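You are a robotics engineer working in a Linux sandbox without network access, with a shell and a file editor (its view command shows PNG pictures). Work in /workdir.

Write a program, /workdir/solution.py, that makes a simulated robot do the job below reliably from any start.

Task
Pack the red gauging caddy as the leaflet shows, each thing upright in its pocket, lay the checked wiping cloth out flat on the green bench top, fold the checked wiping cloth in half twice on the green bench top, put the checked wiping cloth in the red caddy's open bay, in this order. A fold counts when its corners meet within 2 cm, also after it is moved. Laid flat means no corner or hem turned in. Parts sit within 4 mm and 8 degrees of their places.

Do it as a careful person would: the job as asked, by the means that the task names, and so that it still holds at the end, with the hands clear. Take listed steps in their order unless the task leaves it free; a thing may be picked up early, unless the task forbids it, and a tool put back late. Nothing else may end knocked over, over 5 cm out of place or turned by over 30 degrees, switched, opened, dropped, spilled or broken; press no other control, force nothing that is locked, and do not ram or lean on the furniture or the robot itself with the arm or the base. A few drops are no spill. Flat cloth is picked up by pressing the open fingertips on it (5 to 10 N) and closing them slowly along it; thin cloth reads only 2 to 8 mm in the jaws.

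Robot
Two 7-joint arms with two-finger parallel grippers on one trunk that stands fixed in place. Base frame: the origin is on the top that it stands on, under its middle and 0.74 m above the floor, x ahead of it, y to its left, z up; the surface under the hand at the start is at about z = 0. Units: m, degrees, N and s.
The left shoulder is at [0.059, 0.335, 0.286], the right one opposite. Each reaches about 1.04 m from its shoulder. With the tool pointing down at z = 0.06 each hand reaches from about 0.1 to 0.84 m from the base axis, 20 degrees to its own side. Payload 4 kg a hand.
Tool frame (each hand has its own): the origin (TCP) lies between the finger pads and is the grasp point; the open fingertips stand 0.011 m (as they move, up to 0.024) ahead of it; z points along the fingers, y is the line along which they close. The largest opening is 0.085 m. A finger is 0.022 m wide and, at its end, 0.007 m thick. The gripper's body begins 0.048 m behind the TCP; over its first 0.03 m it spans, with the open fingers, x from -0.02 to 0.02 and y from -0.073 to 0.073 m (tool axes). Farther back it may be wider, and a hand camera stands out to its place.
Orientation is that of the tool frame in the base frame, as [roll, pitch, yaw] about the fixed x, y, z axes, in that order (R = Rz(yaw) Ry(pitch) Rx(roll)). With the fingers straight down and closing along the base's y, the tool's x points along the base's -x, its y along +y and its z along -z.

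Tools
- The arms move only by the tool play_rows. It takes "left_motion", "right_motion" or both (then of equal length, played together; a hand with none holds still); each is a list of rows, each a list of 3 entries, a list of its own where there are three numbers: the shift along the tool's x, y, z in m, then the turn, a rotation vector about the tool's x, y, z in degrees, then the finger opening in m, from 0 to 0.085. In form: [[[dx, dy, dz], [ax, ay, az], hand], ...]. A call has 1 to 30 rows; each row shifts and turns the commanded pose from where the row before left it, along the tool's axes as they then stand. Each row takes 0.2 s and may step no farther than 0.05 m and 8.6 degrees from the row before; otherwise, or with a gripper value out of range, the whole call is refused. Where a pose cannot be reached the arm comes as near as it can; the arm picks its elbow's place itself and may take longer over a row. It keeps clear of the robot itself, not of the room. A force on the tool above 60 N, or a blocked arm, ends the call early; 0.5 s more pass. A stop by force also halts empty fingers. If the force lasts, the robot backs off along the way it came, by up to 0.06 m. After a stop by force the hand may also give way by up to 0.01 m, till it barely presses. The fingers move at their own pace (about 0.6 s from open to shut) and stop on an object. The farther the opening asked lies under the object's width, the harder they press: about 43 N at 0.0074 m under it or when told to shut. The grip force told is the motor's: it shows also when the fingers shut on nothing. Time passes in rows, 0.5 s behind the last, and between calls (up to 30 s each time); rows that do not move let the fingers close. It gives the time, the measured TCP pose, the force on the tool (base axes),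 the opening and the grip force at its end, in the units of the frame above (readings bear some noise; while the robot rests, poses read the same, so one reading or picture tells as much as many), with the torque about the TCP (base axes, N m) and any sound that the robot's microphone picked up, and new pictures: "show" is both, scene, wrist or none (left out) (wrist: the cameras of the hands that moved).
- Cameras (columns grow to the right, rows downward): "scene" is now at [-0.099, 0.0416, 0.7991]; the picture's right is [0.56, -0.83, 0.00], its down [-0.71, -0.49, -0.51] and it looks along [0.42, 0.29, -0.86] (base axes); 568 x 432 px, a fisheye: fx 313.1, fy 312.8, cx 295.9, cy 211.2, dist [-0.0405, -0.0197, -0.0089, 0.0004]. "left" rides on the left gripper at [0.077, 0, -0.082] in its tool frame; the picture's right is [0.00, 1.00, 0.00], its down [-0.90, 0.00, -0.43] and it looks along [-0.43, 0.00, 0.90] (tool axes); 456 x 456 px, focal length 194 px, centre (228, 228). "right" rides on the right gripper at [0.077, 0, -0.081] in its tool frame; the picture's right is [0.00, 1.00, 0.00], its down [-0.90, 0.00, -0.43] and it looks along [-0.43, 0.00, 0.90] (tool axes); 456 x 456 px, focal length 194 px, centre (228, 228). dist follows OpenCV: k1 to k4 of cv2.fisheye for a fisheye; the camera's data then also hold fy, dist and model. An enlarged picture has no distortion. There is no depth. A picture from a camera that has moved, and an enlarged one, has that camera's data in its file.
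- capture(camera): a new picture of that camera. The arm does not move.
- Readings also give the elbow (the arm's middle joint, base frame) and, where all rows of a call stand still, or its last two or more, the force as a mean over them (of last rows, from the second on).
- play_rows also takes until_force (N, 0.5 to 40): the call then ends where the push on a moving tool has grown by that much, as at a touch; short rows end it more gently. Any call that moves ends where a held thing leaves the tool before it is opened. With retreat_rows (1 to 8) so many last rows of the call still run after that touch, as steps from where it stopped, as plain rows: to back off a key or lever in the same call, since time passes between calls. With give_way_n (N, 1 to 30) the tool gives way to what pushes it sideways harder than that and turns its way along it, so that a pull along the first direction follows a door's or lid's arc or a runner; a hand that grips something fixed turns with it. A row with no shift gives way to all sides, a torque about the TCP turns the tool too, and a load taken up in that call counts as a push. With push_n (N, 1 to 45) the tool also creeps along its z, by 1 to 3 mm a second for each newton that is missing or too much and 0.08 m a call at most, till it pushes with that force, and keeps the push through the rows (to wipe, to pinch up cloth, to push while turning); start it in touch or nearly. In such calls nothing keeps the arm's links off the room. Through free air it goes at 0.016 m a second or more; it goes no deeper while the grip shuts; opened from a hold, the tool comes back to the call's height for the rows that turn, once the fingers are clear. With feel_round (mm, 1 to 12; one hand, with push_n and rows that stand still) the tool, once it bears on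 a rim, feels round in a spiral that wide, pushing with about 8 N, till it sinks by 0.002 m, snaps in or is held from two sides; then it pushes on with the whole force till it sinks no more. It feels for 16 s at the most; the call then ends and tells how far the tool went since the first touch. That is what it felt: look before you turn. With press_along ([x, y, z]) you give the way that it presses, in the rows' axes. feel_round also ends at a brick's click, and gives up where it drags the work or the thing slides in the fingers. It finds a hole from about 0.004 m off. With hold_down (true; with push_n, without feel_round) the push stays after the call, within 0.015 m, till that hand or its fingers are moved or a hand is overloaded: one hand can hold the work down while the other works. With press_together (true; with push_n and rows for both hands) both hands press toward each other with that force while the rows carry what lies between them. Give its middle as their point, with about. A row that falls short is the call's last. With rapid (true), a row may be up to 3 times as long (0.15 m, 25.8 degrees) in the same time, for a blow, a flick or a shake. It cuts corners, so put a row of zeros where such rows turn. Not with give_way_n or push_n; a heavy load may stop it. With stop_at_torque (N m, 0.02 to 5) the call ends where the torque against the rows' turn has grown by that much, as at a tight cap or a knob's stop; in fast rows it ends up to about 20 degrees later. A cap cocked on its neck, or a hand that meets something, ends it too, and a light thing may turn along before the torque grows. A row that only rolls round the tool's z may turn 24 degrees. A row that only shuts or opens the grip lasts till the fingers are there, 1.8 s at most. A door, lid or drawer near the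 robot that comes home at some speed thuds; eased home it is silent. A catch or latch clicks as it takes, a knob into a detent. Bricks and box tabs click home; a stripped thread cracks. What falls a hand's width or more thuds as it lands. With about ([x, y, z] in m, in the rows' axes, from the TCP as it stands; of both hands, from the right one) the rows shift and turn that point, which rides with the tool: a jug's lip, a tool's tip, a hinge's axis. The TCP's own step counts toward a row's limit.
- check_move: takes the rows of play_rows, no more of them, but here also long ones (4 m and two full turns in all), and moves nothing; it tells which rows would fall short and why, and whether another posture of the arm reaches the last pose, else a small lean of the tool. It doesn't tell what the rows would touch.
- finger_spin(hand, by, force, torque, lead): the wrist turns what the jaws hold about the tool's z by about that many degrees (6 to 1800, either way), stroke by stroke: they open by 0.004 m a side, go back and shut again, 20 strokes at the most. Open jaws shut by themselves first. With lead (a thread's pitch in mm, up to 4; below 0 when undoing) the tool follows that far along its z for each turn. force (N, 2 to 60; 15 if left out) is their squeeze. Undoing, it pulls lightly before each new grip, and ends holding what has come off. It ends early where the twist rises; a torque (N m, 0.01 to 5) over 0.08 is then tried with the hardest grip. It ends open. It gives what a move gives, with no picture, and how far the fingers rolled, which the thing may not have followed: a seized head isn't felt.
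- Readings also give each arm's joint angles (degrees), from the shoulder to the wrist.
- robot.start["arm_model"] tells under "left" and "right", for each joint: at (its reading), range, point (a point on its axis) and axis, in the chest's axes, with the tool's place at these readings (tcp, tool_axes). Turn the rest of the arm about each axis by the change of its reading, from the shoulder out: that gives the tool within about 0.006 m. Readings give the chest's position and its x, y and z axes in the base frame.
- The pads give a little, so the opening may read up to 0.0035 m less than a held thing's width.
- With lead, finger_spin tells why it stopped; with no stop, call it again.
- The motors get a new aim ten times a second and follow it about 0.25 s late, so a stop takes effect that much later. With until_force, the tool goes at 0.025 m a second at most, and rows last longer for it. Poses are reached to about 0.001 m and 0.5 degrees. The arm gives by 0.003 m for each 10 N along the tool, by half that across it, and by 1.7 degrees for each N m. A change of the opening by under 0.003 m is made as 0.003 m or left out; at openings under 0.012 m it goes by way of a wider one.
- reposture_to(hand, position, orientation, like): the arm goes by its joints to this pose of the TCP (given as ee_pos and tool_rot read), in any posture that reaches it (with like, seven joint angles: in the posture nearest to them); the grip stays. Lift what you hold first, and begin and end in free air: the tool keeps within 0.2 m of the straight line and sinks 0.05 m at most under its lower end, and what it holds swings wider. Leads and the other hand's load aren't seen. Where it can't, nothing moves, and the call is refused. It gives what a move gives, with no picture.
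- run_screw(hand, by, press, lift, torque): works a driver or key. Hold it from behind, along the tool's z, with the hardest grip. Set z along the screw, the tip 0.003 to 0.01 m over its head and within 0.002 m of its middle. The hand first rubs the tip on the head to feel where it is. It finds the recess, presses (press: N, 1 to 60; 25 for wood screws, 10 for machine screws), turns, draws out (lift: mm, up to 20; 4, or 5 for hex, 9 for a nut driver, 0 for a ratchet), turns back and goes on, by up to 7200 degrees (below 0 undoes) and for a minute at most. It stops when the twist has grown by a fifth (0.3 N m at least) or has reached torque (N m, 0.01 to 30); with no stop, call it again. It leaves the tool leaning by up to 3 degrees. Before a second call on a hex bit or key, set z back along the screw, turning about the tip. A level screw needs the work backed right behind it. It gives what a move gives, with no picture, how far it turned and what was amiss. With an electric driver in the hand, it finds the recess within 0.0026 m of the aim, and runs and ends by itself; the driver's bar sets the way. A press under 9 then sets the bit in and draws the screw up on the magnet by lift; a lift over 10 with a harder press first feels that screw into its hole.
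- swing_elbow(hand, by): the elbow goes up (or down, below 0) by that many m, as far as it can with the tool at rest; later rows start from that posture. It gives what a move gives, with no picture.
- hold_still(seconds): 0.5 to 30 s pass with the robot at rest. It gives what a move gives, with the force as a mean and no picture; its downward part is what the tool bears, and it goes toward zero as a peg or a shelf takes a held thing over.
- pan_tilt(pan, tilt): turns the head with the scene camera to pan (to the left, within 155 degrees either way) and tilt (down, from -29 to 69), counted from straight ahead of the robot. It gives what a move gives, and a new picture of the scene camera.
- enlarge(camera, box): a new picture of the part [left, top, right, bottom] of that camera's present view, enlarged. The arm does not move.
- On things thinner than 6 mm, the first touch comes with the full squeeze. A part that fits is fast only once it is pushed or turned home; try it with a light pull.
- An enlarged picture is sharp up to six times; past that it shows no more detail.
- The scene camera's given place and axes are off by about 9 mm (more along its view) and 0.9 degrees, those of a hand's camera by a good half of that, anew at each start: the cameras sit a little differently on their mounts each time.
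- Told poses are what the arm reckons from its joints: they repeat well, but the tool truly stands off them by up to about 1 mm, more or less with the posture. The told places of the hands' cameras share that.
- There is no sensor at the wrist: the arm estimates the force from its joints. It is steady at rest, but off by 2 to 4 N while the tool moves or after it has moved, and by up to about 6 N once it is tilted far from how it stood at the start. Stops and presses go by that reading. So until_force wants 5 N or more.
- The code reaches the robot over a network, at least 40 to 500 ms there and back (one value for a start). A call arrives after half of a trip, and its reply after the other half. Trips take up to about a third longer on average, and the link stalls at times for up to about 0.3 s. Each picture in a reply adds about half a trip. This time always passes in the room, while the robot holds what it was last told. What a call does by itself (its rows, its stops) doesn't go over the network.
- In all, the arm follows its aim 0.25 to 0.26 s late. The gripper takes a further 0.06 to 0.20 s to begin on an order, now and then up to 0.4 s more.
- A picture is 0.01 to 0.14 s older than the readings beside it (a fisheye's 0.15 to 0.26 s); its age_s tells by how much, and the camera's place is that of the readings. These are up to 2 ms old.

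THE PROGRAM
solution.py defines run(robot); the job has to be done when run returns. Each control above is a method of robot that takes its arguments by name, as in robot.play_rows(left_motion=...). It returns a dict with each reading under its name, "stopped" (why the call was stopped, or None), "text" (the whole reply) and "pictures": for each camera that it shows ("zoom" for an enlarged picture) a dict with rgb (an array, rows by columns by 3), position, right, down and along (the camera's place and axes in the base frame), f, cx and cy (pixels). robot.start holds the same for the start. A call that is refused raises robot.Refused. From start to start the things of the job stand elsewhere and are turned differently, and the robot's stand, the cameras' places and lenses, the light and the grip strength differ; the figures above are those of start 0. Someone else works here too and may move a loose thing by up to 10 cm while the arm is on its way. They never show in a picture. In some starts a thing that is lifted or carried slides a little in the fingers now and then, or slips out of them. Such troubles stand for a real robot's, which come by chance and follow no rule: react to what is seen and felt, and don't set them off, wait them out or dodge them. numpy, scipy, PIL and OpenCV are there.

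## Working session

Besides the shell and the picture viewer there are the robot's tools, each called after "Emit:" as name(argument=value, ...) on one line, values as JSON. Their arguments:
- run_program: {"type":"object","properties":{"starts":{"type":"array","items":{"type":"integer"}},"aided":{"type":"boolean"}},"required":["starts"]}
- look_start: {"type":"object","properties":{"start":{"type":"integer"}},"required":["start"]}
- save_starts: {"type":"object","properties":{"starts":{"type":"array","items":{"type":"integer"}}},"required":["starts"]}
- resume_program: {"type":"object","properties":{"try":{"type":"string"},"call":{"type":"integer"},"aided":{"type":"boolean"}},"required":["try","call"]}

Start 0 reads:
t: 0.0
left_ee_pos: [0.4296, 0.5481, 0.2514]
left_tool_rot: [-180.0, 0.0, -180.0]
left_ft_force: [0.0, 0.0, 0.0]
left_wrist_torque: [0.0, 0.0, 0.0]
left_grip_width: 0.0851
left_gripper_force: 0.1
left_joint angles: [-9.3, 20.4, 29.7, 94.3, -10.7, 68.2, -138.5]
left_elbow: [0.207, 0.36, 0.6792]
right_ee_pos: [0.3717, 0.0578, 0.2666]
right_tool_rot: [180.0, 0.0, -180.0]
right_ft_force: [0.0, 0.0, 0.0]
right_wrist_torque: [0.0, 0.0, 0.0]
right_grip_width: 0.0851
right_gripper_force: 0.0
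right_joint angles: [51.3, 27.5, 0.5, 77.9, -0.2, 74.6, 129.1]
right_elbow: [0.1851, -0.1817, 0.6591]
chest position: [-0.0001, 0.0001, 0.2858]
chest axes: [[1.0, 0.0002, 0.0], [-0.0002, 1.0, 0.0], [0.0, 0.0, 1.0]]
head pan, tilt: [34.3, 59.4]
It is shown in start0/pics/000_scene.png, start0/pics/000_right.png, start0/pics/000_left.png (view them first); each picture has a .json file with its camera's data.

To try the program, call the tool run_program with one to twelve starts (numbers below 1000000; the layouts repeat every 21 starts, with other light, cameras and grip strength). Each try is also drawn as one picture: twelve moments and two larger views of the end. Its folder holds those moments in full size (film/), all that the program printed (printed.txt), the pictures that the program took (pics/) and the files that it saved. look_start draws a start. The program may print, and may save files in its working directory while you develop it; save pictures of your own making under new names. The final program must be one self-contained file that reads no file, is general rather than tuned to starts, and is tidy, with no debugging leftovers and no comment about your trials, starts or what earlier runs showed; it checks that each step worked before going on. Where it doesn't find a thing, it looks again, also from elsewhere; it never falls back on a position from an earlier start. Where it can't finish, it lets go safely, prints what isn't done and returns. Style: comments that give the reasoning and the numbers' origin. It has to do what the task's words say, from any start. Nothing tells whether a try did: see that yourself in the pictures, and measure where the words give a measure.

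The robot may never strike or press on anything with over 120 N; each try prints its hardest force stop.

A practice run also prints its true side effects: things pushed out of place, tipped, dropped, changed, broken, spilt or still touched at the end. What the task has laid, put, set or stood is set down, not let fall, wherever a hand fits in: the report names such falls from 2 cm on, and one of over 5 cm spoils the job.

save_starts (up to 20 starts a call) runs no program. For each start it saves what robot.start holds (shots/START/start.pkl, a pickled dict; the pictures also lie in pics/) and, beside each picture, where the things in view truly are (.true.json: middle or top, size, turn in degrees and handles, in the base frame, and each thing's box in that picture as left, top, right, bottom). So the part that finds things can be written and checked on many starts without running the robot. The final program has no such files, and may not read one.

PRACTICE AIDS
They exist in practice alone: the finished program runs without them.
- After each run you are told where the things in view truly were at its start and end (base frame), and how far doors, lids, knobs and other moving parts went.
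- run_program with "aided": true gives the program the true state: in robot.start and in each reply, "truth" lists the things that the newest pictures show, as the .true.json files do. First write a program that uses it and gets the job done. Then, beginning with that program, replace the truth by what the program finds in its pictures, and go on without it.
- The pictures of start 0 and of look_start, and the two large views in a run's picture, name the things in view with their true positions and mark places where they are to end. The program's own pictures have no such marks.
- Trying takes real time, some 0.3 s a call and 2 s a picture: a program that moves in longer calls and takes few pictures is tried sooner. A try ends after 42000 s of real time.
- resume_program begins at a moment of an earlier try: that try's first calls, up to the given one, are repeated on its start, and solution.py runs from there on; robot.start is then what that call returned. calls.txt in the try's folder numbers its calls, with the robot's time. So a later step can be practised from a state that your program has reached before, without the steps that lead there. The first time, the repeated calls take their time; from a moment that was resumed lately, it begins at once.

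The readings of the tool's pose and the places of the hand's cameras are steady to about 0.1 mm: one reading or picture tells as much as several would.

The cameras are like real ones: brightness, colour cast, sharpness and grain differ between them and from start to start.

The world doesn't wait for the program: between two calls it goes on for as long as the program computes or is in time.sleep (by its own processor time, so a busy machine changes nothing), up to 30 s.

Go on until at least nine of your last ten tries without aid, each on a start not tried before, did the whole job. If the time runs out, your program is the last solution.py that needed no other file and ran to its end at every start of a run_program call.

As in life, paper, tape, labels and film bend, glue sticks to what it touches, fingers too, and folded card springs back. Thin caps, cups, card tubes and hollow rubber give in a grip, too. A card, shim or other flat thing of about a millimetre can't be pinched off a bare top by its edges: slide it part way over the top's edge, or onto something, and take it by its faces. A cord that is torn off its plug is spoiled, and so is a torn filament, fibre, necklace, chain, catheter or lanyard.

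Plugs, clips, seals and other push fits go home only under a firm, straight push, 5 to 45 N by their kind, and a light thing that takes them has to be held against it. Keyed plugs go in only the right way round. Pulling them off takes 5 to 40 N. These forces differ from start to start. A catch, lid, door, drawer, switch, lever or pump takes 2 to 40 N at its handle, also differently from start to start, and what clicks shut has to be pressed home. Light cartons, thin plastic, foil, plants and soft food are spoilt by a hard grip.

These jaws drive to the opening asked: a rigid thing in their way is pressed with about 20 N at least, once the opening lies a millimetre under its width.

```bash
cd /workdir; ls -laR . | head -50; cat start0/pics/*.json; nproc; free -g; python3 -c "import cv2, numpy, scipy; print(cv2.__version__, numpy.__version__, scipy.__version__)"; pip list 2>/dev/null
```

```text
.:
total 16
drwxr-xr-x  4 agent agent 4096 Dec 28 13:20 .
drwxr-xr-x 22 root  root  4096 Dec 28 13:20 ..
drwxr-xr-x  2 agent agent 4096 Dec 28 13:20 pics
drwxr-xr-x  3 agent agent 4096 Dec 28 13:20 start0

./pics:
total 8
drwxr-xr-x 2 agent agent 4096 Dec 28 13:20 .
drwxr-xr-x 4 agent agent 4096 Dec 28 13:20 ..

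./start0:
total 12
drwxr-xr-x 3 agent agent 4096 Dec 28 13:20 .
drwxr-xr-x 4 agent agent 4096 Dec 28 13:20 ..
drwxr-xr-x 2 agent agent 4096 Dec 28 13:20 pics

./start0/pics:
total 988
drwxr-xr-x 2 agent agent   4096 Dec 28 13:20 .
drwxr-xr-x 3 agent agent   4096 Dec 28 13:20 ..
-rw-r--r-- 1 agent agent    195 Jan  1  1970 000_left.json
-rw-r--r-- 1 agent agent 284816 Jan  1  1970 000_left.png
-rw-r--r-- 1 agent agent    193 Jan  1  1970 000_right.json
-rw-r--r-- 1 agent agent 301017 Jan  1  1970 000_right.png
-rw-r--r-- 1 agent agent    276 Jan  1  1970 000_scene.json
-rw-r--r-- 1 agent agent 399261 Jan  1  1970 000_scene.png
{"position": [0.3535, 0.5486, 0.3338], "right": [0.0003, 1.0, -0.0002], "down": [0.9023, -0.0001, 0.431], "along": [0.431, -0.0003, -0.9023], "f": 194.5, "cx": 228.0, "cy": 228.0, "age_s": 0.041}{"position": [0.2948, 0.0582, 0.3482], "right": [0.0006, 1.0, 0.0005], "down": [0.9023, -0.0008, 0.431], "along": [0.431, 0.0002, -0.9023], "f": 194.5, "cx": 228.0, "cy": 228.0, "age_s": 0.045}{"position": [-0.099, 0.0416, 0.7991], "right": [0.5641, -0.8257, 0.0], "down": [-0.7104, -0.4854, -0.5096], "along": [0.4208, 0.2875, -0.8604], "f": 313.1, "cx": 295.9, "cy": 211.2, "fy": 312.8, "dist": [-0.0405, -0.0197, -0.0089, 0.0004], "model": "fisheye", "age_s": 0.259}2
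               total        used        free      shared  buff/cache   available
Mem:               3           0           3           0           0           3
Swap:              0           0           0
4.12.0 2.3.5 1.16.1
```

View /workdir/start0/pics/000_scene.png

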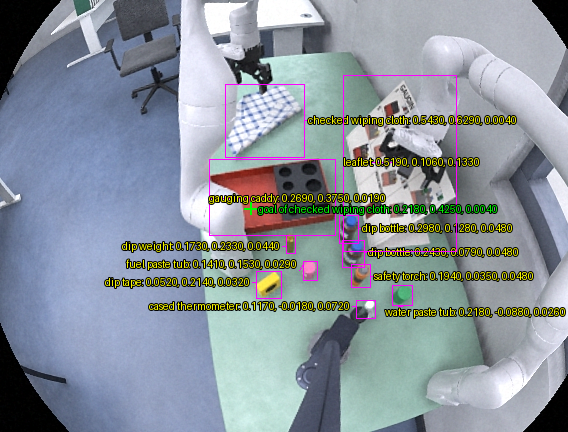

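View /workdir/start0/pics/000_right.png

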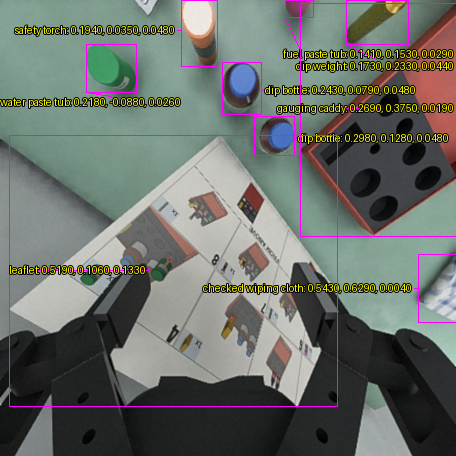

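View /workdir/start0/pics/000_left.png

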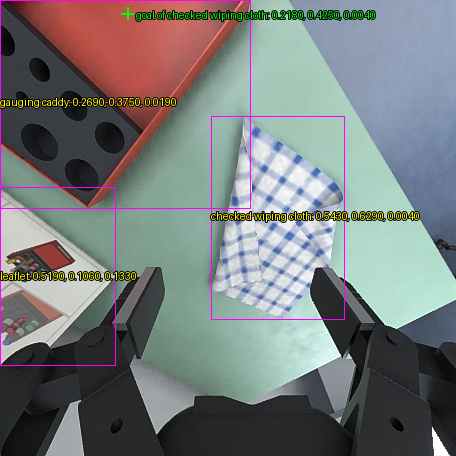

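Emit:
save_starts(starts=[0,1,2,3,4,5,6,7,8,9,10,11,12,13,14,15,16,17,18,19])

```text
shots/0: start.pkl, pics/000_scene.true.json, pics/000_right.true.json, pics/000_left.true.json
shots/1: start.pkl, pics/000_scene.true.json, pics/000_right.true.json, pics/000_left.true.json
shots/2: start.pkl, pics/000_scene.true.json, pics/000_right.true.json, pics/000_left.true.json
start 3: the simulator could not run this start; take another
shots/4: start.pkl, pics/000_scene.true.json, pics/000_right.true.json, pics/000_left.true.json
shots/5: start.pkl, pics/000_scene.true.json, pics/000_right.true.json, pics/000_left.true.json
shots/6: start.pkl, pics/000_scene.true.json, pics/000_right.true.json, pics/000_left.true.json
shots/7: start.pkl, pics/000_scene.true.json, pics/000_right.true.json, pics/000_left.true.json
shots/8: start.pkl, pics/000_scene.true.json, pics/000_right.true.json, pics/000_left.true.json
shots/9: start.pkl, pics/000_scene.true.json, pics/000_right.true.json, pics/000_left.true.json
shots/10: start.pkl, pics/000_scene.true.json, pics/000_right.true.json, pics/000_left.true.json
shots/11: start.pkl, pics/000_scene.true.json, pics/000_right.true.json, pics/000_left.true.json
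shots/12: start.pkl, pics/000_scene.true.json, pics/000_right.true.json, pics/000_left.true.json
shots/13: start.pkl, pics/000_scene.true.json, pics/000_right.true.json, pics/000_left.true.json
shots/14: start.pkl, pics/000_scene.true.json, pics/000_right.true.json, pics/000_left.true.json
shots/15: start.pkl, pics/000_scene.true.json, pics/000_right.true.json, pics/000_left.true.json
shots/16: start.pkl, pics/000_scene.true.json, pics/000_right.true.json, pics/000_left.true.json
shots/17: start.pkl, pics/000_scene.true.json, pics/000_right.true.json, pics/000_left.true.json
start 18: the simulator could not run this start; take another
shots/19: start.pkl, pics/000_scene.true.json, pics/000_right.true.json, pics/000_left.true.json
```

```bash
cd /workdir; ls -R shots | head -30; cat shots/0/pics/*.true.json; python3 -c "
import pickle
d=pickle.load(open('shots/0/start.pkl','rb'))
for k,v in d.items():
    if k!='pictures': print(k,':',v)
for k,v in d['pictures'].items(): print(k,{a:(b if a!='rgb' else b.shape) for a,b in v.items()})
"
```

```text
shots:
0
1
10
11
12
13
14
15
16
17
19
2
4
5
6
7
8
9

shots/0:
pics
start.pkl

shots/0/pics:
000_left.json
000_left.png
000_left.true.json
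000_right.json
000_right.png
{"time_s": 0.0, "things": [{"name": "dip bottle", "centre": [0.298, 0.128, 0.048], "size": [0.046, 0.046, 0.095], "yaw": -137.0, "tilt": 0, "foot_top_z": [0.0, 0.095]}, {"name": "dip bottle", "centre": [0.243, 0.079, 0.048], "size": [0.046, 0.046, 0.095], "yaw": -117.0, "tilt": 0, "foot_top_z": [0.0, 0.095]}, {"name": "dip tape", "centre": [0.052, 0.214, 0.032], "size": [0.024, 0.06, 0.064], "yaw": -108.0, "tilt": 0, "foot_top_z": [0.0, 0.064]}, {"name": "water paste tub", "centre": [0.218, -0.088, 0.026], "size": [0.039, 0.039, 0.052], "yaw": 87.0, "tilt": 0, "foot_top_z": [0.0, 0.052]}, {"name": "fuel paste tub", "centre": [0.141, 0.153, 0.029], "size": [0.033, 0.033, 0.058], "yaw": -145.0, "tilt": 0, "foot_top_z": [0.0, 0.058]}, {"name": "dip weight", "centre": [0.173, 0.233, 0.044], "size": [0.022, 0.022, 0.088], "yaw": -79.0, "tilt": 0, "foot_top_z": [0.0, 0.088]}, {"name": "safety torch", "centre": [0.194, 0.035, 0.048], "size": [0.032, 0.032, 0.096], "yaw": 150.0, "tilt": 0, "foot_top_z": [0.0, 0.096]}, {"name": "cased thermometer", "centre": [0.117, -0.018, 0.072], "size": [0.018, 0.018, 0.136], "yaw": -135.0, "tilt": 0, "foot_top_z": [0.004, 0.14]}, {"name": "checked wiping cloth", "centre": [0.543, 0.629, 0.004], "corners": [[0.657, 0.514, 0.004], [0.751, 0.679, 0.001], [0.438, 0.734, 0.011], [0.331, 0.567, 0.014]], "top_z": 0.026, "own_corners": [[0.499, 0.669, 0.002], [0.331, 0.567, 0.014], [0.634, 0.62, 0.002], [0.751, 0.679, 0.001]], "lies_open": 0.69, "box": [211, 116, 344, 319]}, {"name": "green bench top", "top": [0.403, 0.304, 0.0], "size": [1.48, 0.7], "yaw": -135.0}, {"name": "red caddy's open bay", "top": [0.218, 0.425, 0.004], "size": [0.194, 0.194], "yaw": -135.0}, {"name": "leaflet", "centre": [0.519, 0.106, 0.133], "size":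 [0.42, 0.193, 0.265], "yaw": -142.0, "tilt": 0, "foot_top_z": [0.0, 0.265], "box": [0, 187, 115, 365]}, {"name": "gauging caddy", "centre": [0.269, 0.375, 0.019], "size": [0.202, 0.344, 0.038], "yaw": -135.0, "tilt": 0, "foot_top_z": [0.0, 0.038], "box": [0, 0, 250, 208]}]}{"time_s": 0.0, "things": [{"name": "dip bottle", "centre": [0.298, 0.128, 0.048], "size": [0.046, 0.046, 0.095], "yaw": -137.0, "tilt": 0, "foot_top_z": [0.0, 0.095], "box": [254, 116, 294, 155]}, {"name": "dip bottle", "centre": [0.243, 0.079, 0.048], "size": [0.046, 0.046, 0.095], "yaw": -117.0, "tilt": 0, "foot_top_z": [0.0, 0.095], "box": [222, 62, 261, 114]}, {"name": "dip tape", "centre": [0.052, 0.214, 0.032], "size": [0.024, 0.06, 0.064], "yaw": -108.0, "tilt": 0, "foot_top_z": [0.0, 0.064]}, {"name": "water paste tub", "centre": [0.218, -0.088, 0.026], "size": [0.039, 0.039, 0.052], "yaw": 87.0, "tilt": 0, "foot_top_z": [0.0, 0.052], "box": [86, 44, 136, 92]}, {"name": "fuel paste tub", "centre": [0.141, 0.153, 0.029], "size": [0.033, 0.033, 0.058], "yaw": -145.0, "tilt": 0, "foot_top_z": [0.0, 0.058], "box": [285, 0, 313, 17]}, {"name": "dip weight", "centre": [0.173, 0.233, 0.044], "size": [0.022, 0.022, 0.088], "yaw": -79.0, "tilt": 0, "foot_top_z": [0.0, 0.088], "box": [346, 0, 408, 44]}, {"name": "safety torch", "centre": [0.194, 0.035, 0.048], "size": [0.032, 0.032, 0.096], "yaw": 150.0, "tilt": 0, "foot_top_z": [0.0, 0.096], "box": [181, 0, 217, 66]}, {"name": "cased thermometer", "centre": [0.117, -0.018, 0.072], "size": [0.018, 0.018, 0.136], "yaw": -135.0, "tilt": 0, "foot_top_z": [0.004, 0.14]}, {"name": "checked wiping cloth", "centre": [0.543, 0.629, 0.004], "corners": [[0.657, 0.514, 0.004], [0.751, 0.679, 0.001], [0.438, 0.734, 0.011], [0.331, 0.567, 0.014]], "top_z": 0.026, "own_corners":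 [[0.499, 0.669, 0.002], [0.331, 0.567, 0.014], [0.634, 0.62, 0.002], [0.751, 0.679, 0.001]], "lies_open": 0.69, "box": [418, 254, 456, 322]}, {"name": "green bench top", "top": [0.403, 0.304, 0.0], "size": [1.48, 0.7], "yaw": -135.0}, {"name": "red caddy's open bay", "top": [0.218, 0.425, 0.004], "size": [0.194, 0.194], "yaw": -135.0}, {"name": "leaflet", "centre": [0.519, 0.106, 0.133], "size": [0.42, 0.193, 0.265], "yaw": -142.0, "tilt": 0, "foot_top_z": [0.0, 0.265], "box": [9, 135, 337, 406]}, {"name": "gauging caddy", "centre": [0.269, 0.375, 0.019], "size": [0.202, 0.344, 0.038], "yaw": -135.0, "tilt": 0, "foot_top_z": [0.0, 0.038], "box": [300, 3, 456, 236]}]}{"time_s": 0.0, "things": [{"name": "dip bottle", "centre": [0.298, 0.128, 0.048], "size": [0.046, 0.046, 0.095], "yaw": -137.0, "tilt": 0, "foot_top_z": [0.0, 0.095], "box": [339, 215, 358, 243]}, {"name": "dip bottle", "centre": [0.243, 0.079, 0.048], "size": [0.046, 0.046, 0.095], "yaw": -117.0, "tilt": 0, "foot_top_z": [0.0, 0.095], "box": [342, 240, 364, 267]}, {"name": "dip tape", "centre": [0.052, 0.214, 0.032], "size": [0.024, 0.06, 0.064], "yaw": -108.0, "tilt": 0, "foot_top_z": [0.0, 0.064], "box": [256, 271, 281, 298]}, {"name": "water paste tub", "centre": [0.218, -0.088, 0.026], "size": [0.039, 0.039, 0.052], "yaw": 87.0, "tilt": 0, "foot_top_z": [0.0, 0.052], "box": [392, 285, 412, 305]}, {"name": "fuel paste tub", "centre": [0.141, 0.153, 0.029], "size": [0.033, 0.033, 0.058], "yaw": -145.0, "tilt": 0, "foot_top_z": [0.0, 0.058], "box": [303, 261, 317, 280]}, {"name": "dip weight", "centre": [0.173, 0.233, 0.044], "size": [0.022, 0.022, 0.088], "yaw": -79.0, "tilt": 0, "foot_top_z": [0.0, 0.088], "box": [286, 235, 295, 253]}, {"name": "safety torch", "centre": [0.194, 0.035, 0.048], "size": [0.032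, 0.032, 0.096], "yaw": 150.0, "tilt": 0, "foot_top_z": [0.0, 0.096], "box": [351, 264, 370, 287]}, {"name": "cased thermometer", "centre": [0.117, -0.018, 0.072], "size": [0.018, 0.018, 0.136], "yaw": -135.0, "tilt": 0, "foot_top_z": [0.004, 0.14], "box": [356, 300, 375, 318]}, {"name": "checked wiping cloth", "centre": [0.543, 0.629, 0.004], "corners": [[0.657, 0.514, 0.004], [0.751, 0.679, 0.001], [0.438, 0.734, 0.011], [0.331, 0.567, 0.014]], "top_z": 0.026, "own_corners": [[0.499, 0.669, 0.002], [0.331, 0.567, 0.014], [0.634, 0.62, 0.002], [0.751, 0.679, 0.001]], "lies_open": 0.69, "box": [225, 84, 304, 157]}, {"name": "green bench top", "top": [0.403, 0.304, 0.0], "size": [1.48, 0.7], "yaw": -135.0}, {"name": "red caddy's open bay", "top": [0.218, 0.425, 0.004], "size": [0.194, 0.194], "yaw": -135.0}, {"name": "leaflet", "centre": [0.519, 0.106, 0.133], "size": [0.42, 0.193, 0.265], "yaw": -142.0, "tilt": 0, "foot_top_z": [0.0, 0.265], "box": [343, 75, 456, 251]}, {"name": "gauging caddy", "centre": [0.269, 0.375, 0.019], "size": [0.202, 0.344, 0.038], "yaw": -135.0, "tilt": 0, "foot_top_z": [0.0, 0.038], "box": [209, 159, 335, 235]}]}stopped : None
text : t: 0.0
left_ee_pos: [0.4296, 0.5481, 0.2514]
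left_tool_rot: [-180.0, 0.0, -180.0]
left_ft_force: [0.0, 0.0, 0.0]
left_wrist_torque: [0.0, 0.0, 0.0]
left_grip_width: 0.0851
left_gripper_force: 0.1
left_joint angles: [-9.3, 20.4, 29.7, 94.3, -10.7, 68.2, -138.5]
left_elbow: [0.207, 0.36, 0.6792]
right_ee_pos: [0.3717, 0.0578, 0.2666]
right_tool_rot: [180.0, 0.0, -180.0]
right_ft_force: [0.0, 0.0, 0.0]
right_wrist_torque: [0.0, 0.0, 0.0]
right_grip_width: 0.0851
right_gripper_force: 0.0
right_joint angles: [51.3, 27.5, 0.5, 77.9, -0.2, 74.6, 129.1]
right_elbow: [0.1851, -0.1817, 0.6591]
chest position: [-0.0001, 0.0001, 0.2858]
chest axes: [[1.0, 0.0002, 0.0], [-0.0002, 1.0, 0.0], [0.0, 0.0, 1.0]]
head pan, tilt: [34.3, 59.4]
t : 0.0
left_ee_pos : [0.4296, 0.5481, 0.2514]
left_tool_rot : [-180.0, 0.0, -180.0]
left_ft_force : [0.0, 0.0, 0.0]
left_wrist_torque : [0.0, 0.0, 0.0]
left_grip_width : 0.0851
left_gripper_force : 0.1
left_joint angles : [-9.3, 20.4, 29.7, 94.3, -10.7, 68.2, -138.5]
left_elbow : [0.207, 0.36, 0.6792]
right_ee_pos : [0.3717, 0.0578, 0.2666]
right_tool_rot : [180.0, 0.0, -180.0]
right_ft_force : [0.0, 0.0, 0.0]
right_wrist_torque : [0.0, 0.0, 0.0]
right_grip_width : 0.0851
right_gripper_force : 0.0
right_joint angles : [51.3, 27.5, 0.5, 77.9, -0.2, 74.6, 129.1]
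right_elbow : [0.1851, -0.1817, 0.6591]
chest position : [-0.0001, 0.0001, 0.2858]
chest axes : [[1.0, 0.0002, 0.0], [-0.0002, 1.0, 0.0], [0.0, 0.0, 1.0]]
head pan, tilt : [34.3, 59.4]
arm_model : {'left': {'at': [-9.29, 20.43, 29.67, 94.25, -10.75, 68.17, -138.54], 'range': [[-175.0, 175.0], [-126.0, 126.0], [-175.0, 175.0], [2.0, 145.0], [-175.0, 175.0], [-117.0, 117.0], [-175.0, 175.0]], 'point': [[0.06, 0.33, -0.1283], [0.0591, 0.3353, 0.0], [0.1306, 0.3534, 0.1972], [0.2069, 0.3603, 0.3932], [0.3558, 0.4833, 0.3146], [0.4296, 0.5483, 0.2752], [0.4297, 0.5481, 0.1078]], 'axis': [[0.0, 0.0, -1.0], [-0.1614, 0.9869, 0.0], [0.3445, 0.0563, 0.9371], [-0.5981, 0.7826, 0.1728], [0.6961, 0.6141, -0.3719], [-0.6617, 0.7498, -0.0003], [0.0001, -0.0003, -1.0]], 'slides': [False, False, False, False, False, False, False], 'tcp': [0.4298, 0.548, -0.0343], 'tool_axes': [[-1.0, 0.0006, -0.0001], [0.0006, 1.0, -0.0003], [0.0001, -0.0003, -1.0]]}, 'right': {'at': [51.34, 27.46, 0.5, 77.87, -0.24, 74.64, 129.11], 'range': [[-175.0, 175.0], [-126.0, 126.0], [-175.0, 175.0], [2.0, 145.0], [-175.0, 175.0], [-117.0, 117.0], [-175.0, 175.0]], 'point': [[0.06, -0.33, -0.1283], [0.0642, -0.3334, 0.0], [0.1298, -0.2616, 0.1867], [0.1854, -0.1818, 0.3734], [0.3074, -0.0219, 0.3182], [0.3718, 0.0574, 0.2902], [0.3718, 0.0576, 0.1228]], 'axis': [[0.0, 0.0, 1.0], [-0.7809, 0.6247, 0.0], [-0.2881, -0.3601, -0.8873], [-0.776, 0.6307, -0.004], [-0.6091, -0.7477, 0.2644], [-0.7753, 0.6316, 0.0], [-0.0004, -0.0004, 1.0]], 'slides': [False, False, False, False, False, False, False], 'tcp': [0.3718, 0.0576, -0.0193], 'tool_axes': [[-1.0, 0.001, -0.0004], [0.001, 1.0, 0.0004], [0.0004, 0.0004, -1.0]]}}
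scene {'position': array([-0.099 ,  0.0416,  0.7991]), 'right': array([ 0.5641, -0.8257,  0.    ]), 'down': array([-0.7104, -0.4854, -0.5096]), 'along': array([ 0.4208,  0.2875, -0.8604]), 'f': 313.1, 'cx': 295.9, 'cy': 211.2, 'fy': 312.8, 'dist': array([-0.0405, -0.0197, -0.0089,  0.0004]), 'model': 'fisheye', 'age_s': 0.259, 'rgb': (432, 568, 3)}
right {'position': array([0.2948, 0.0582, 0.3482]), 'right': array([6.e-04, 1.e+00, 5.e-04]), 'down': array([ 9.023e-01, -8.000e-04,  4.310e-01]), 'along': array([ 4.310e-01,  2.000e-04, -9.023e-01]), 'f': 194.5, 'cx': 228.0, 'cy': 228.0, 'age_s': 0.045, 'rgb': (456, 456, 3)}
left {'position': array([0.3535, 0.5486, 0.3338]), 'right': array([ 3.e-04,  1.e+00, -2.e-04]), 'down': array([ 9.023e-01, -1.000e-04,  4.310e-01]), 'along': array([ 4.310e-01, -3.000e-04, -9.023e-01]), 'f': 194.5, 'cx': 228.0, 'cy': 228.0, 'age_s': 0.041, 'rgb': (456, 456, 3)}
```

```bash
cd /workdir; cat > mont.py <<'E'
import pickle, numpy as np, cv2, glob, json
S=sorted(int(p.split('/')[1]) for p in glob.glob('shots/*/start.pkl'))
ims=[]
for s in S:
    d=pickle.load(open(f'shots/{s}/start.pkl','rb'))
    im=d['pictures']['scene']['rgb'].copy()
    cv2.putText(im,str(s),(10,30),0,1,(255,255,0),2)
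    ims.append(im)
    T=json.load(open(f'shots/{s}/pics/000_scene.true.json'))
    print(s, d['head pan, tilt'], d['left_ee_pos'], d['right_ee_pos'], d['chest position'], d['pictures']['scene']['position'])
    for t in T['things']:
        print('   ',{k:v for k,v in t.items() if k not in('box','foot_top_z','tilt')})
for k in range(0,len(ims),6):
    b=ims[k:k+6]
    while len(b)<6: b.append(b[0]*0)
    m=np.vstack([np.hstack(b[:3]),np.hstack(b[3:])])
    cv2.imwrite(f'/tmp/m{k//6}.png',m[...,::-1])
E
python3 mont.py > /tmp/truth.txt; head -60 /tmp/truth.txt; grep -v '^  ' /tmp/truth.txt
```

```text
0 [34.3, 59.4] [0.4296, 0.5481, 0.2514] [0.3717, 0.0578, 0.2666] [-0.0001, 0.0001, 0.2858] [-0.099   0.0416  0.7991]
    {'name': 'dip bottle', 'centre': [0.298, 0.128, 0.048], 'size': [0.046, 0.046, 0.095], 'yaw': -137.0}
    {'name': 'dip bottle', 'centre': [0.243, 0.079, 0.048], 'size': [0.046, 0.046, 0.095], 'yaw': -117.0}
    {'name': 'dip tape', 'centre': [0.052, 0.214, 0.032], 'size': [0.024, 0.06, 0.064], 'yaw': -108.0}
    {'name': 'water paste tub', 'centre': [0.218, -0.088, 0.026], 'size': [0.039, 0.039, 0.052], 'yaw': 87.0}
    {'name': 'fuel paste tub', 'centre': [0.141, 0.153, 0.029], 'size': [0.033, 0.033, 0.058], 'yaw': -145.0}
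    {'name': 'dip weight', 'centre': [0.173, 0.233, 0.044], 'size': [0.022, 0.022, 0.088], 'yaw': -79.0}
    {'name': 'safety torch', 'centre': [0.194, 0.035, 0.048], 'size': [0.032, 0.032, 0.096], 'yaw': 150.0}
    {'name': 'cased thermometer', 'centre': [0.117, -0.018, 0.072], 'size': [0.018, 0.018, 0.136], 'yaw': -135.0}
    {'name': 'checked wiping cloth', 'centre': [0.543, 0.629, 0.004], 'corners': [[0.657, 0.514, 0.004], [0.751, 0.679, 0.001], [0.438, 0.734, 0.011], [0.331, 0.567, 0.014]], 'top_z': 0.026, 'own_corners': [[0.499, 0.669, 0.002], [0.331, 0.567, 0.014], [0.634, 0.62, 0.002], [0.751, 0.679, 0.001]], 'lies_open': 0.69}
    {'name': 'green bench top', 'top': [0.403, 0.304, 0.0], 'size': [1.48, 0.7], 'yaw': -135.0}
    {'name': "red caddy's open bay", 'top': [0.218, 0.425, 0.004], 'size': [0.194, 0.194], 'yaw': -135.0}
    {'name': 'leaflet', 'centre': [0.519, 0.106, 0.133], 'size': [0.42, 0.193, 0.265], 'yaw': -142.0}
    {'name': 'gauging caddy', 'centre': [0.269, 0.375, 0.019], 'size': [0.202, 0.344, 0.038], 'yaw': -135.0}
1 [21.3, 68.8] [0.4364, 0.5193, 0.3479] [0.3713, 0.0628, 0.2598] [-0.0, -0.0, 0.2859] [-0.1036  0.022   0.7881]
    {'name': 'dip bottle', 'centre': [0.311, 0.118, 0.048], 'size': [0.046, 0.046, 0.095], 'yaw': -59.0}
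    {'name': 'dip bottle', 'centre': [0.179, -0.044, 0.048], 'size': [0.046, 0.046, 0.095], 'yaw': -111.0}
    {'name': 'dip tape', 'centre': [0.153, 0.183, 0.032], 'size': [0.024, 0.06, 0.064], 'yaw': 154.0}
    {'name': 'water paste tub', 'centre': [0.243, 0.081, 0.026], 'size': [0.039, 0.039, 0.052], 'yaw': 42.0}
    {'name': 'fuel paste tub', 'centre': [0.04, 0.237, 0.029], 'size': [0.033, 0.033, 0.058], 'yaw': -153.0}
    {'name': 'dip weight', 'centre': [0.225, 0.148, 0.044], 'size': [0.022, 0.022, 0.088], 'yaw': -175.0}
    {'name': 'safety torch', 'centre': [0.179, 0.099, 0.048], 'size': [0.032, 0.032, 0.096], 'yaw': 155.0}
    {'name': 'cased thermometer', 'centre': [0.117, -0.018, 0.072], 'size': [0.018, 0.018, 0.136], 'yaw': -135.0}
    {'name': 'checked wiping cloth', 'centre': [0.512, 0.63, 0.004], 'corners': [[0.643, 0.534, 0.004], [0.711, 0.711, 0.001], [0.392, 0.718, 0.011], [0.312, 0.537, 0.014]], 'top_z': 0.026, 'own_corners': [[0.464, 0.663, 0.002], [0.312, 0.537, 0.014], [0.604, 0.635, 0.002], [0.711, 0.711, 0.001]], 'lies_open': 0.69}
    {'name': 'green bench top', 'top': [0.403, 0.304, 0.0], 'size': [1.48, 0.7], 'yaw': -135.0}
    {'name': "red caddy's open bay", 'top': [0.218, 0.425, 0.004], 'size': [0.194, 0.194], 'yaw': -135.0}
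    {'name': 'leaflet', 'centre': [0.533, 0.13, 0.133], 'size': [0.42, 0.193, 0.265], 'yaw': -134.0}
    {'name': 'gauging caddy', 'centre': [0.269, 0.375, 0.019], 'size': [0.202, 0.344, 0.038], 'yaw': -135.0}
2 [52.7, 58.2] [0.4015, 0.4714, 0.2796] [0.3747, 0.0335, 0.3163] [-0.0001, -0.0001, 0.286] [-0.1143  0.06    0.8007]
    {'name': 'dip bottle', 'centre': [0.305, 0.135, 0.048], 'size': [0.046, 0.046, 0.095], 'yaw': -130.0}
    {'name': 'dip bottle', 'centre': [0.101, 0.233, 0.048], 'size': [0.046, 0.046, 0.095], 'yaw': -79.0}
    {'name': 'dip tape', 'centre': [0.121, 0.073, 0.032], 'size': [0.024, 0.06, 0.064], 'yaw': 85.0}
    {'name': 'water paste tub', 'centre': [0.2, 0.139, 0.026], 'size': [0.039, 0.039, 0.052], 'yaw': 61.0}
    {'name': 'fuel paste tub', 'centre': [0.194, 0.004, 0.029], 'size': [0.033, 0.033, 0.058], 'yaw': -86.0}
    {'name': 'dip weight', 'centre': [0.23, 0.082, 0.044], 'size': [0.022, 0.022, 0.088], 'yaw': 33.0}
    {'name': 'safety torch', 'centre': [0.261, -0.026, 0.048], 'size': [0.032, 0.032, 0.096], 'yaw': 18.0}
    {'name': 'cased thermometer', 'centre': [0.117, -0.018, 0.072], 'size': [0.018, 0.018, 0.136], 'yaw': -135.0}
    {'name': 'checked wiping cloth', 'centre': [0.519, 0.596, 0.004], 'corners': [[0.648, 0.497, 0.004], [0.719, 0.673, 0.001], [0.4, 0.685, 0.011], [0.317, 0.506, 0.014]], 'top_z': 0.026, 'own_corners': [[0.47, 0.629, 0.002], [0.317, 0.506, 0.014], [0.61, 0.599, 0.002], [0.719, 0.673, 0.001]], 'lies_open': 0.69}
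    {'name': 'green bench top', 'top': [0.403, 0.304, 0.0], 'size': [1.48, 0.7], 'yaw': -135.0}
    {'name': "red caddy's open bay", 'top': [0.218, 0.425, 0.004], 'size': [0.194, 0.194], 'yaw': -135.0}
    {'name': 'leaflet', 'centre': [0.489, 0.114, 0.133], 'size': [0.42, 0.193, 0.265], 'yaw': -136.0}
    {'name': 'gauging caddy', 'centre': [0.269, 0.375, 0.019], 'size': [0.202, 0.344, 0.038], 'yaw': -135.0}
4 [45.6, 68.8] [0.4107, 0.6278, 0.2962] [0.4518, 0.084, 0.2467] [-0.0, -0.0002, 0.2857] [-0.1177  0.0432  0.788 ]
    {'name': 'dip bottle', 'centre': [0.115, 0.092, 0.048], 'size': [0.046, 0.046, 0.095], 'yaw': 76.0}
    {'name': 'dip bottle', 'centre': [0.188, 0.162, 0.048], 'size': [0.046, 0.046, 0.095], 'yaw': 27.0}
    {'name': 'dip tape', 'centre': [-0.004, 0.152, 0.032], 'size': [0.024, 0.06, 0.064], 'yaw': -93.0}
    {'name': 'water paste tub', 'centre': [0.192, -0.087, 0.026], 'size': [0.039, 0.039, 0.052], 'yaw': 45.0}
    {'name': 'fuel paste tub', 'centre': [0.182, 0.045, 0.029], 'size': [0.033, 0.033, 0.058], 'yaw': -81.0}
    {'name': 'dip weight', 'centre': [0.28, 0.075, 0.044], 'size': [0.022, 0.022, 0.088], 'yaw': 96.0}
    {'name': 'safety torch', 'centre': [0.114, 0.245, 0.048], 'size': [0.032, 0.032, 0.096], 'yaw': 115.0}
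    {'name': 'cased thermometer', 'centre': [0.117, -0.018, 0.072], 'size': [0.018, 0.018, 0.136], 'yaw': -135.0}
    {'name': 'checked wiping cloth', 'centre': [0.536, 0.587, 0.004], 'corners': [[0.663, 0.487, 0.004], [0.737, 0.661, 0.001], [0.419, 0.678, 0.011], [0.333, 0.5, 0.014]], 'top_z': 0.026, 'own_corners': [[0.488, 0.621, 0.002], [0.333, 0.5, 0.014], [0.628, 0.589, 0.002], [0.737, 0.661, 0.001]], 'lies_open': 0.7}
    {'name': 'green bench top', 'top': [0.403, 0.304, 0.0], 'size': [1.48, 0.7], 'yaw': -135.0}
    {'name': "red caddy's open bay", 'top': [0.218, 0.425, 0.004], 'size': [0.194, 0.194], 'yaw': -135.0}
    {'name': 'leaflet', 'centre': [0.548, 0.133, 0.133], 'size': [0.42, 0.193, 0.265], 'yaw': -139.0}
    {'name': 'gauging caddy', 'centre': [0.269, 0.375, 0.019], 'size': [0.202, 0.344, 0.038], 'yaw': -135.0}
5 [34.1, 68.8] [0.3692, 0.4686, 0.3466] [0.3763, 0.0032, 0.2839] [-0.0, -0.0, 0.2859] [-0.1099  0.0339  0.7881]
    {'name': 'dip bottle', 'centre': [0.047, 0.226, 0.048], 'size': [0.046, 0.046, 0.095], 'yaw': 64.0}
    {'name': 'dip bottle', 'centre': [0.147, 0.234, 0.048], 'size': [0.046, 0.046, 0.095], 'yaw': -48.0}
    {'name': 'dip tape', 'centre': [0.094, 0.08, 0.032], 'size': [0.024, 0.06, 0.064], 'yaw': 100.0}
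0 [34.3, 59.4] [0.4296, 0.5481, 0.2514] [0.3717, 0.0578, 0.2666] [-0.0001, 0.0001, 0.2858] [-0.099   0.0416  0.7991]
1 [21.3, 68.8] [0.4364, 0.5193, 0.3479] [0.3713, 0.0628, 0.2598] [-0.0, -0.0, 0.2859] [-0.1036  0.022   0.7881]
2 [52.7, 58.2] [0.4015, 0.4714, 0.2796] [0.3747, 0.0335, 0.3163] [-0.0001, -0.0001, 0.286] [-0.1143  0.06    0.8007]
4 [45.6, 68.8] [0.4107, 0.6278, 0.2962] [0.4518, 0.084, 0.2467] [-0.0, -0.0002, 0.2857] [-0.1177  0.0432  0.788 ]
5 [34.1, 68.8] [0.3692, 0.4686, 0.3466] [0.3763, 0.0032, 0.2839] [-0.0, -0.0, 0.2859] [-0.1099  0.0339  0.7881]
6 [25.5, 68.8] [0.3412, 0.5261, 0.354] [0.3757, 0.0018, 0.2712] [0.0001, -0.0001, 0.2858] [-0.1053  0.026   0.7881]
7 [47.1, 58.9] [0.4061, 0.5267, 0.3037] [0.3751, 0.0254, 0.3229] [0.0, -0.0001, 0.2858] [-0.1093  0.0546  0.7997]
8 [9.2, 71.8] [0.432, 0.616, 0.2529] [0.3723, 0.0519, 0.3372] [0.0, -0.0001, 0.2858] [-0.105  0.009  0.785]
9 [44.3, 68.6] [0.4896, 0.5703, 0.2467] [0.3745, 0.0332, 0.3342] [-0.0, -0.0002, 0.2858] [-0.1165  0.0425  0.7883]
10 [16.9, 62.8] [0.475, 0.4971, 0.3504] [0.3756, 0.021, 0.2447] [-0.0001, 0.0001, 0.2857] [-0.0938  0.0201  0.7948]
11 [39.4, 68.4] [0.4158, 0.5729, 0.3446] [0.375, 0.0288, 0.3488] [0.0, 0.0002, 0.2859] [-0.1128  0.0387  0.7884]
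12 [11.7, 68.5] [0.4376, 0.6055, 0.2911] [0.3739, 0.0418, 0.3138] [0.0001, 0.0, 0.2858] [-0.1003  0.0123  0.7883]
13 [54.7, 58.7] [0.4075, 0.4845, 0.3207] [0.3702, 0.0663, 0.2575] [0.0001, -0.0, 0.2858] [-0.1168  0.061   0.8   ]
14 [24.1, 68.8] [0.462, 0.519, 0.3507] [0.3762, 0.011, 0.3004] [-0.0001, 0.0001, 0.2858] [-0.1047  0.0247  0.788 ]
15 [30.9, 68.8] [0.4369, 0.5835, 0.2536] [0.3732, 0.0474, 0.3489] [0.0, 0.0001, 0.286] [-0.108   0.0311  0.788 ]
16 [13.6, 61.8] [0.4375, 0.6118, 0.2561] [0.3754, 0.0163, 0.2466] [-0.0, 0.0, 0.2856] [-0.0914  0.0167  0.7961]
17 [8.0, 62.5] [0.4119, 0.4906, 0.3257] [0.3723, 0.0535, 0.2241] [0.0002, 0.0, 0.2857] [-0.091   0.0096  0.7952]
19 [3.0, 68.8] [0.4302, 0.6174, 0.2778] [0.3703, 0.0665, 0.2537] [0.0002, 0.0, 0.2858] [-0.0995  0.0032  0.7881]
```

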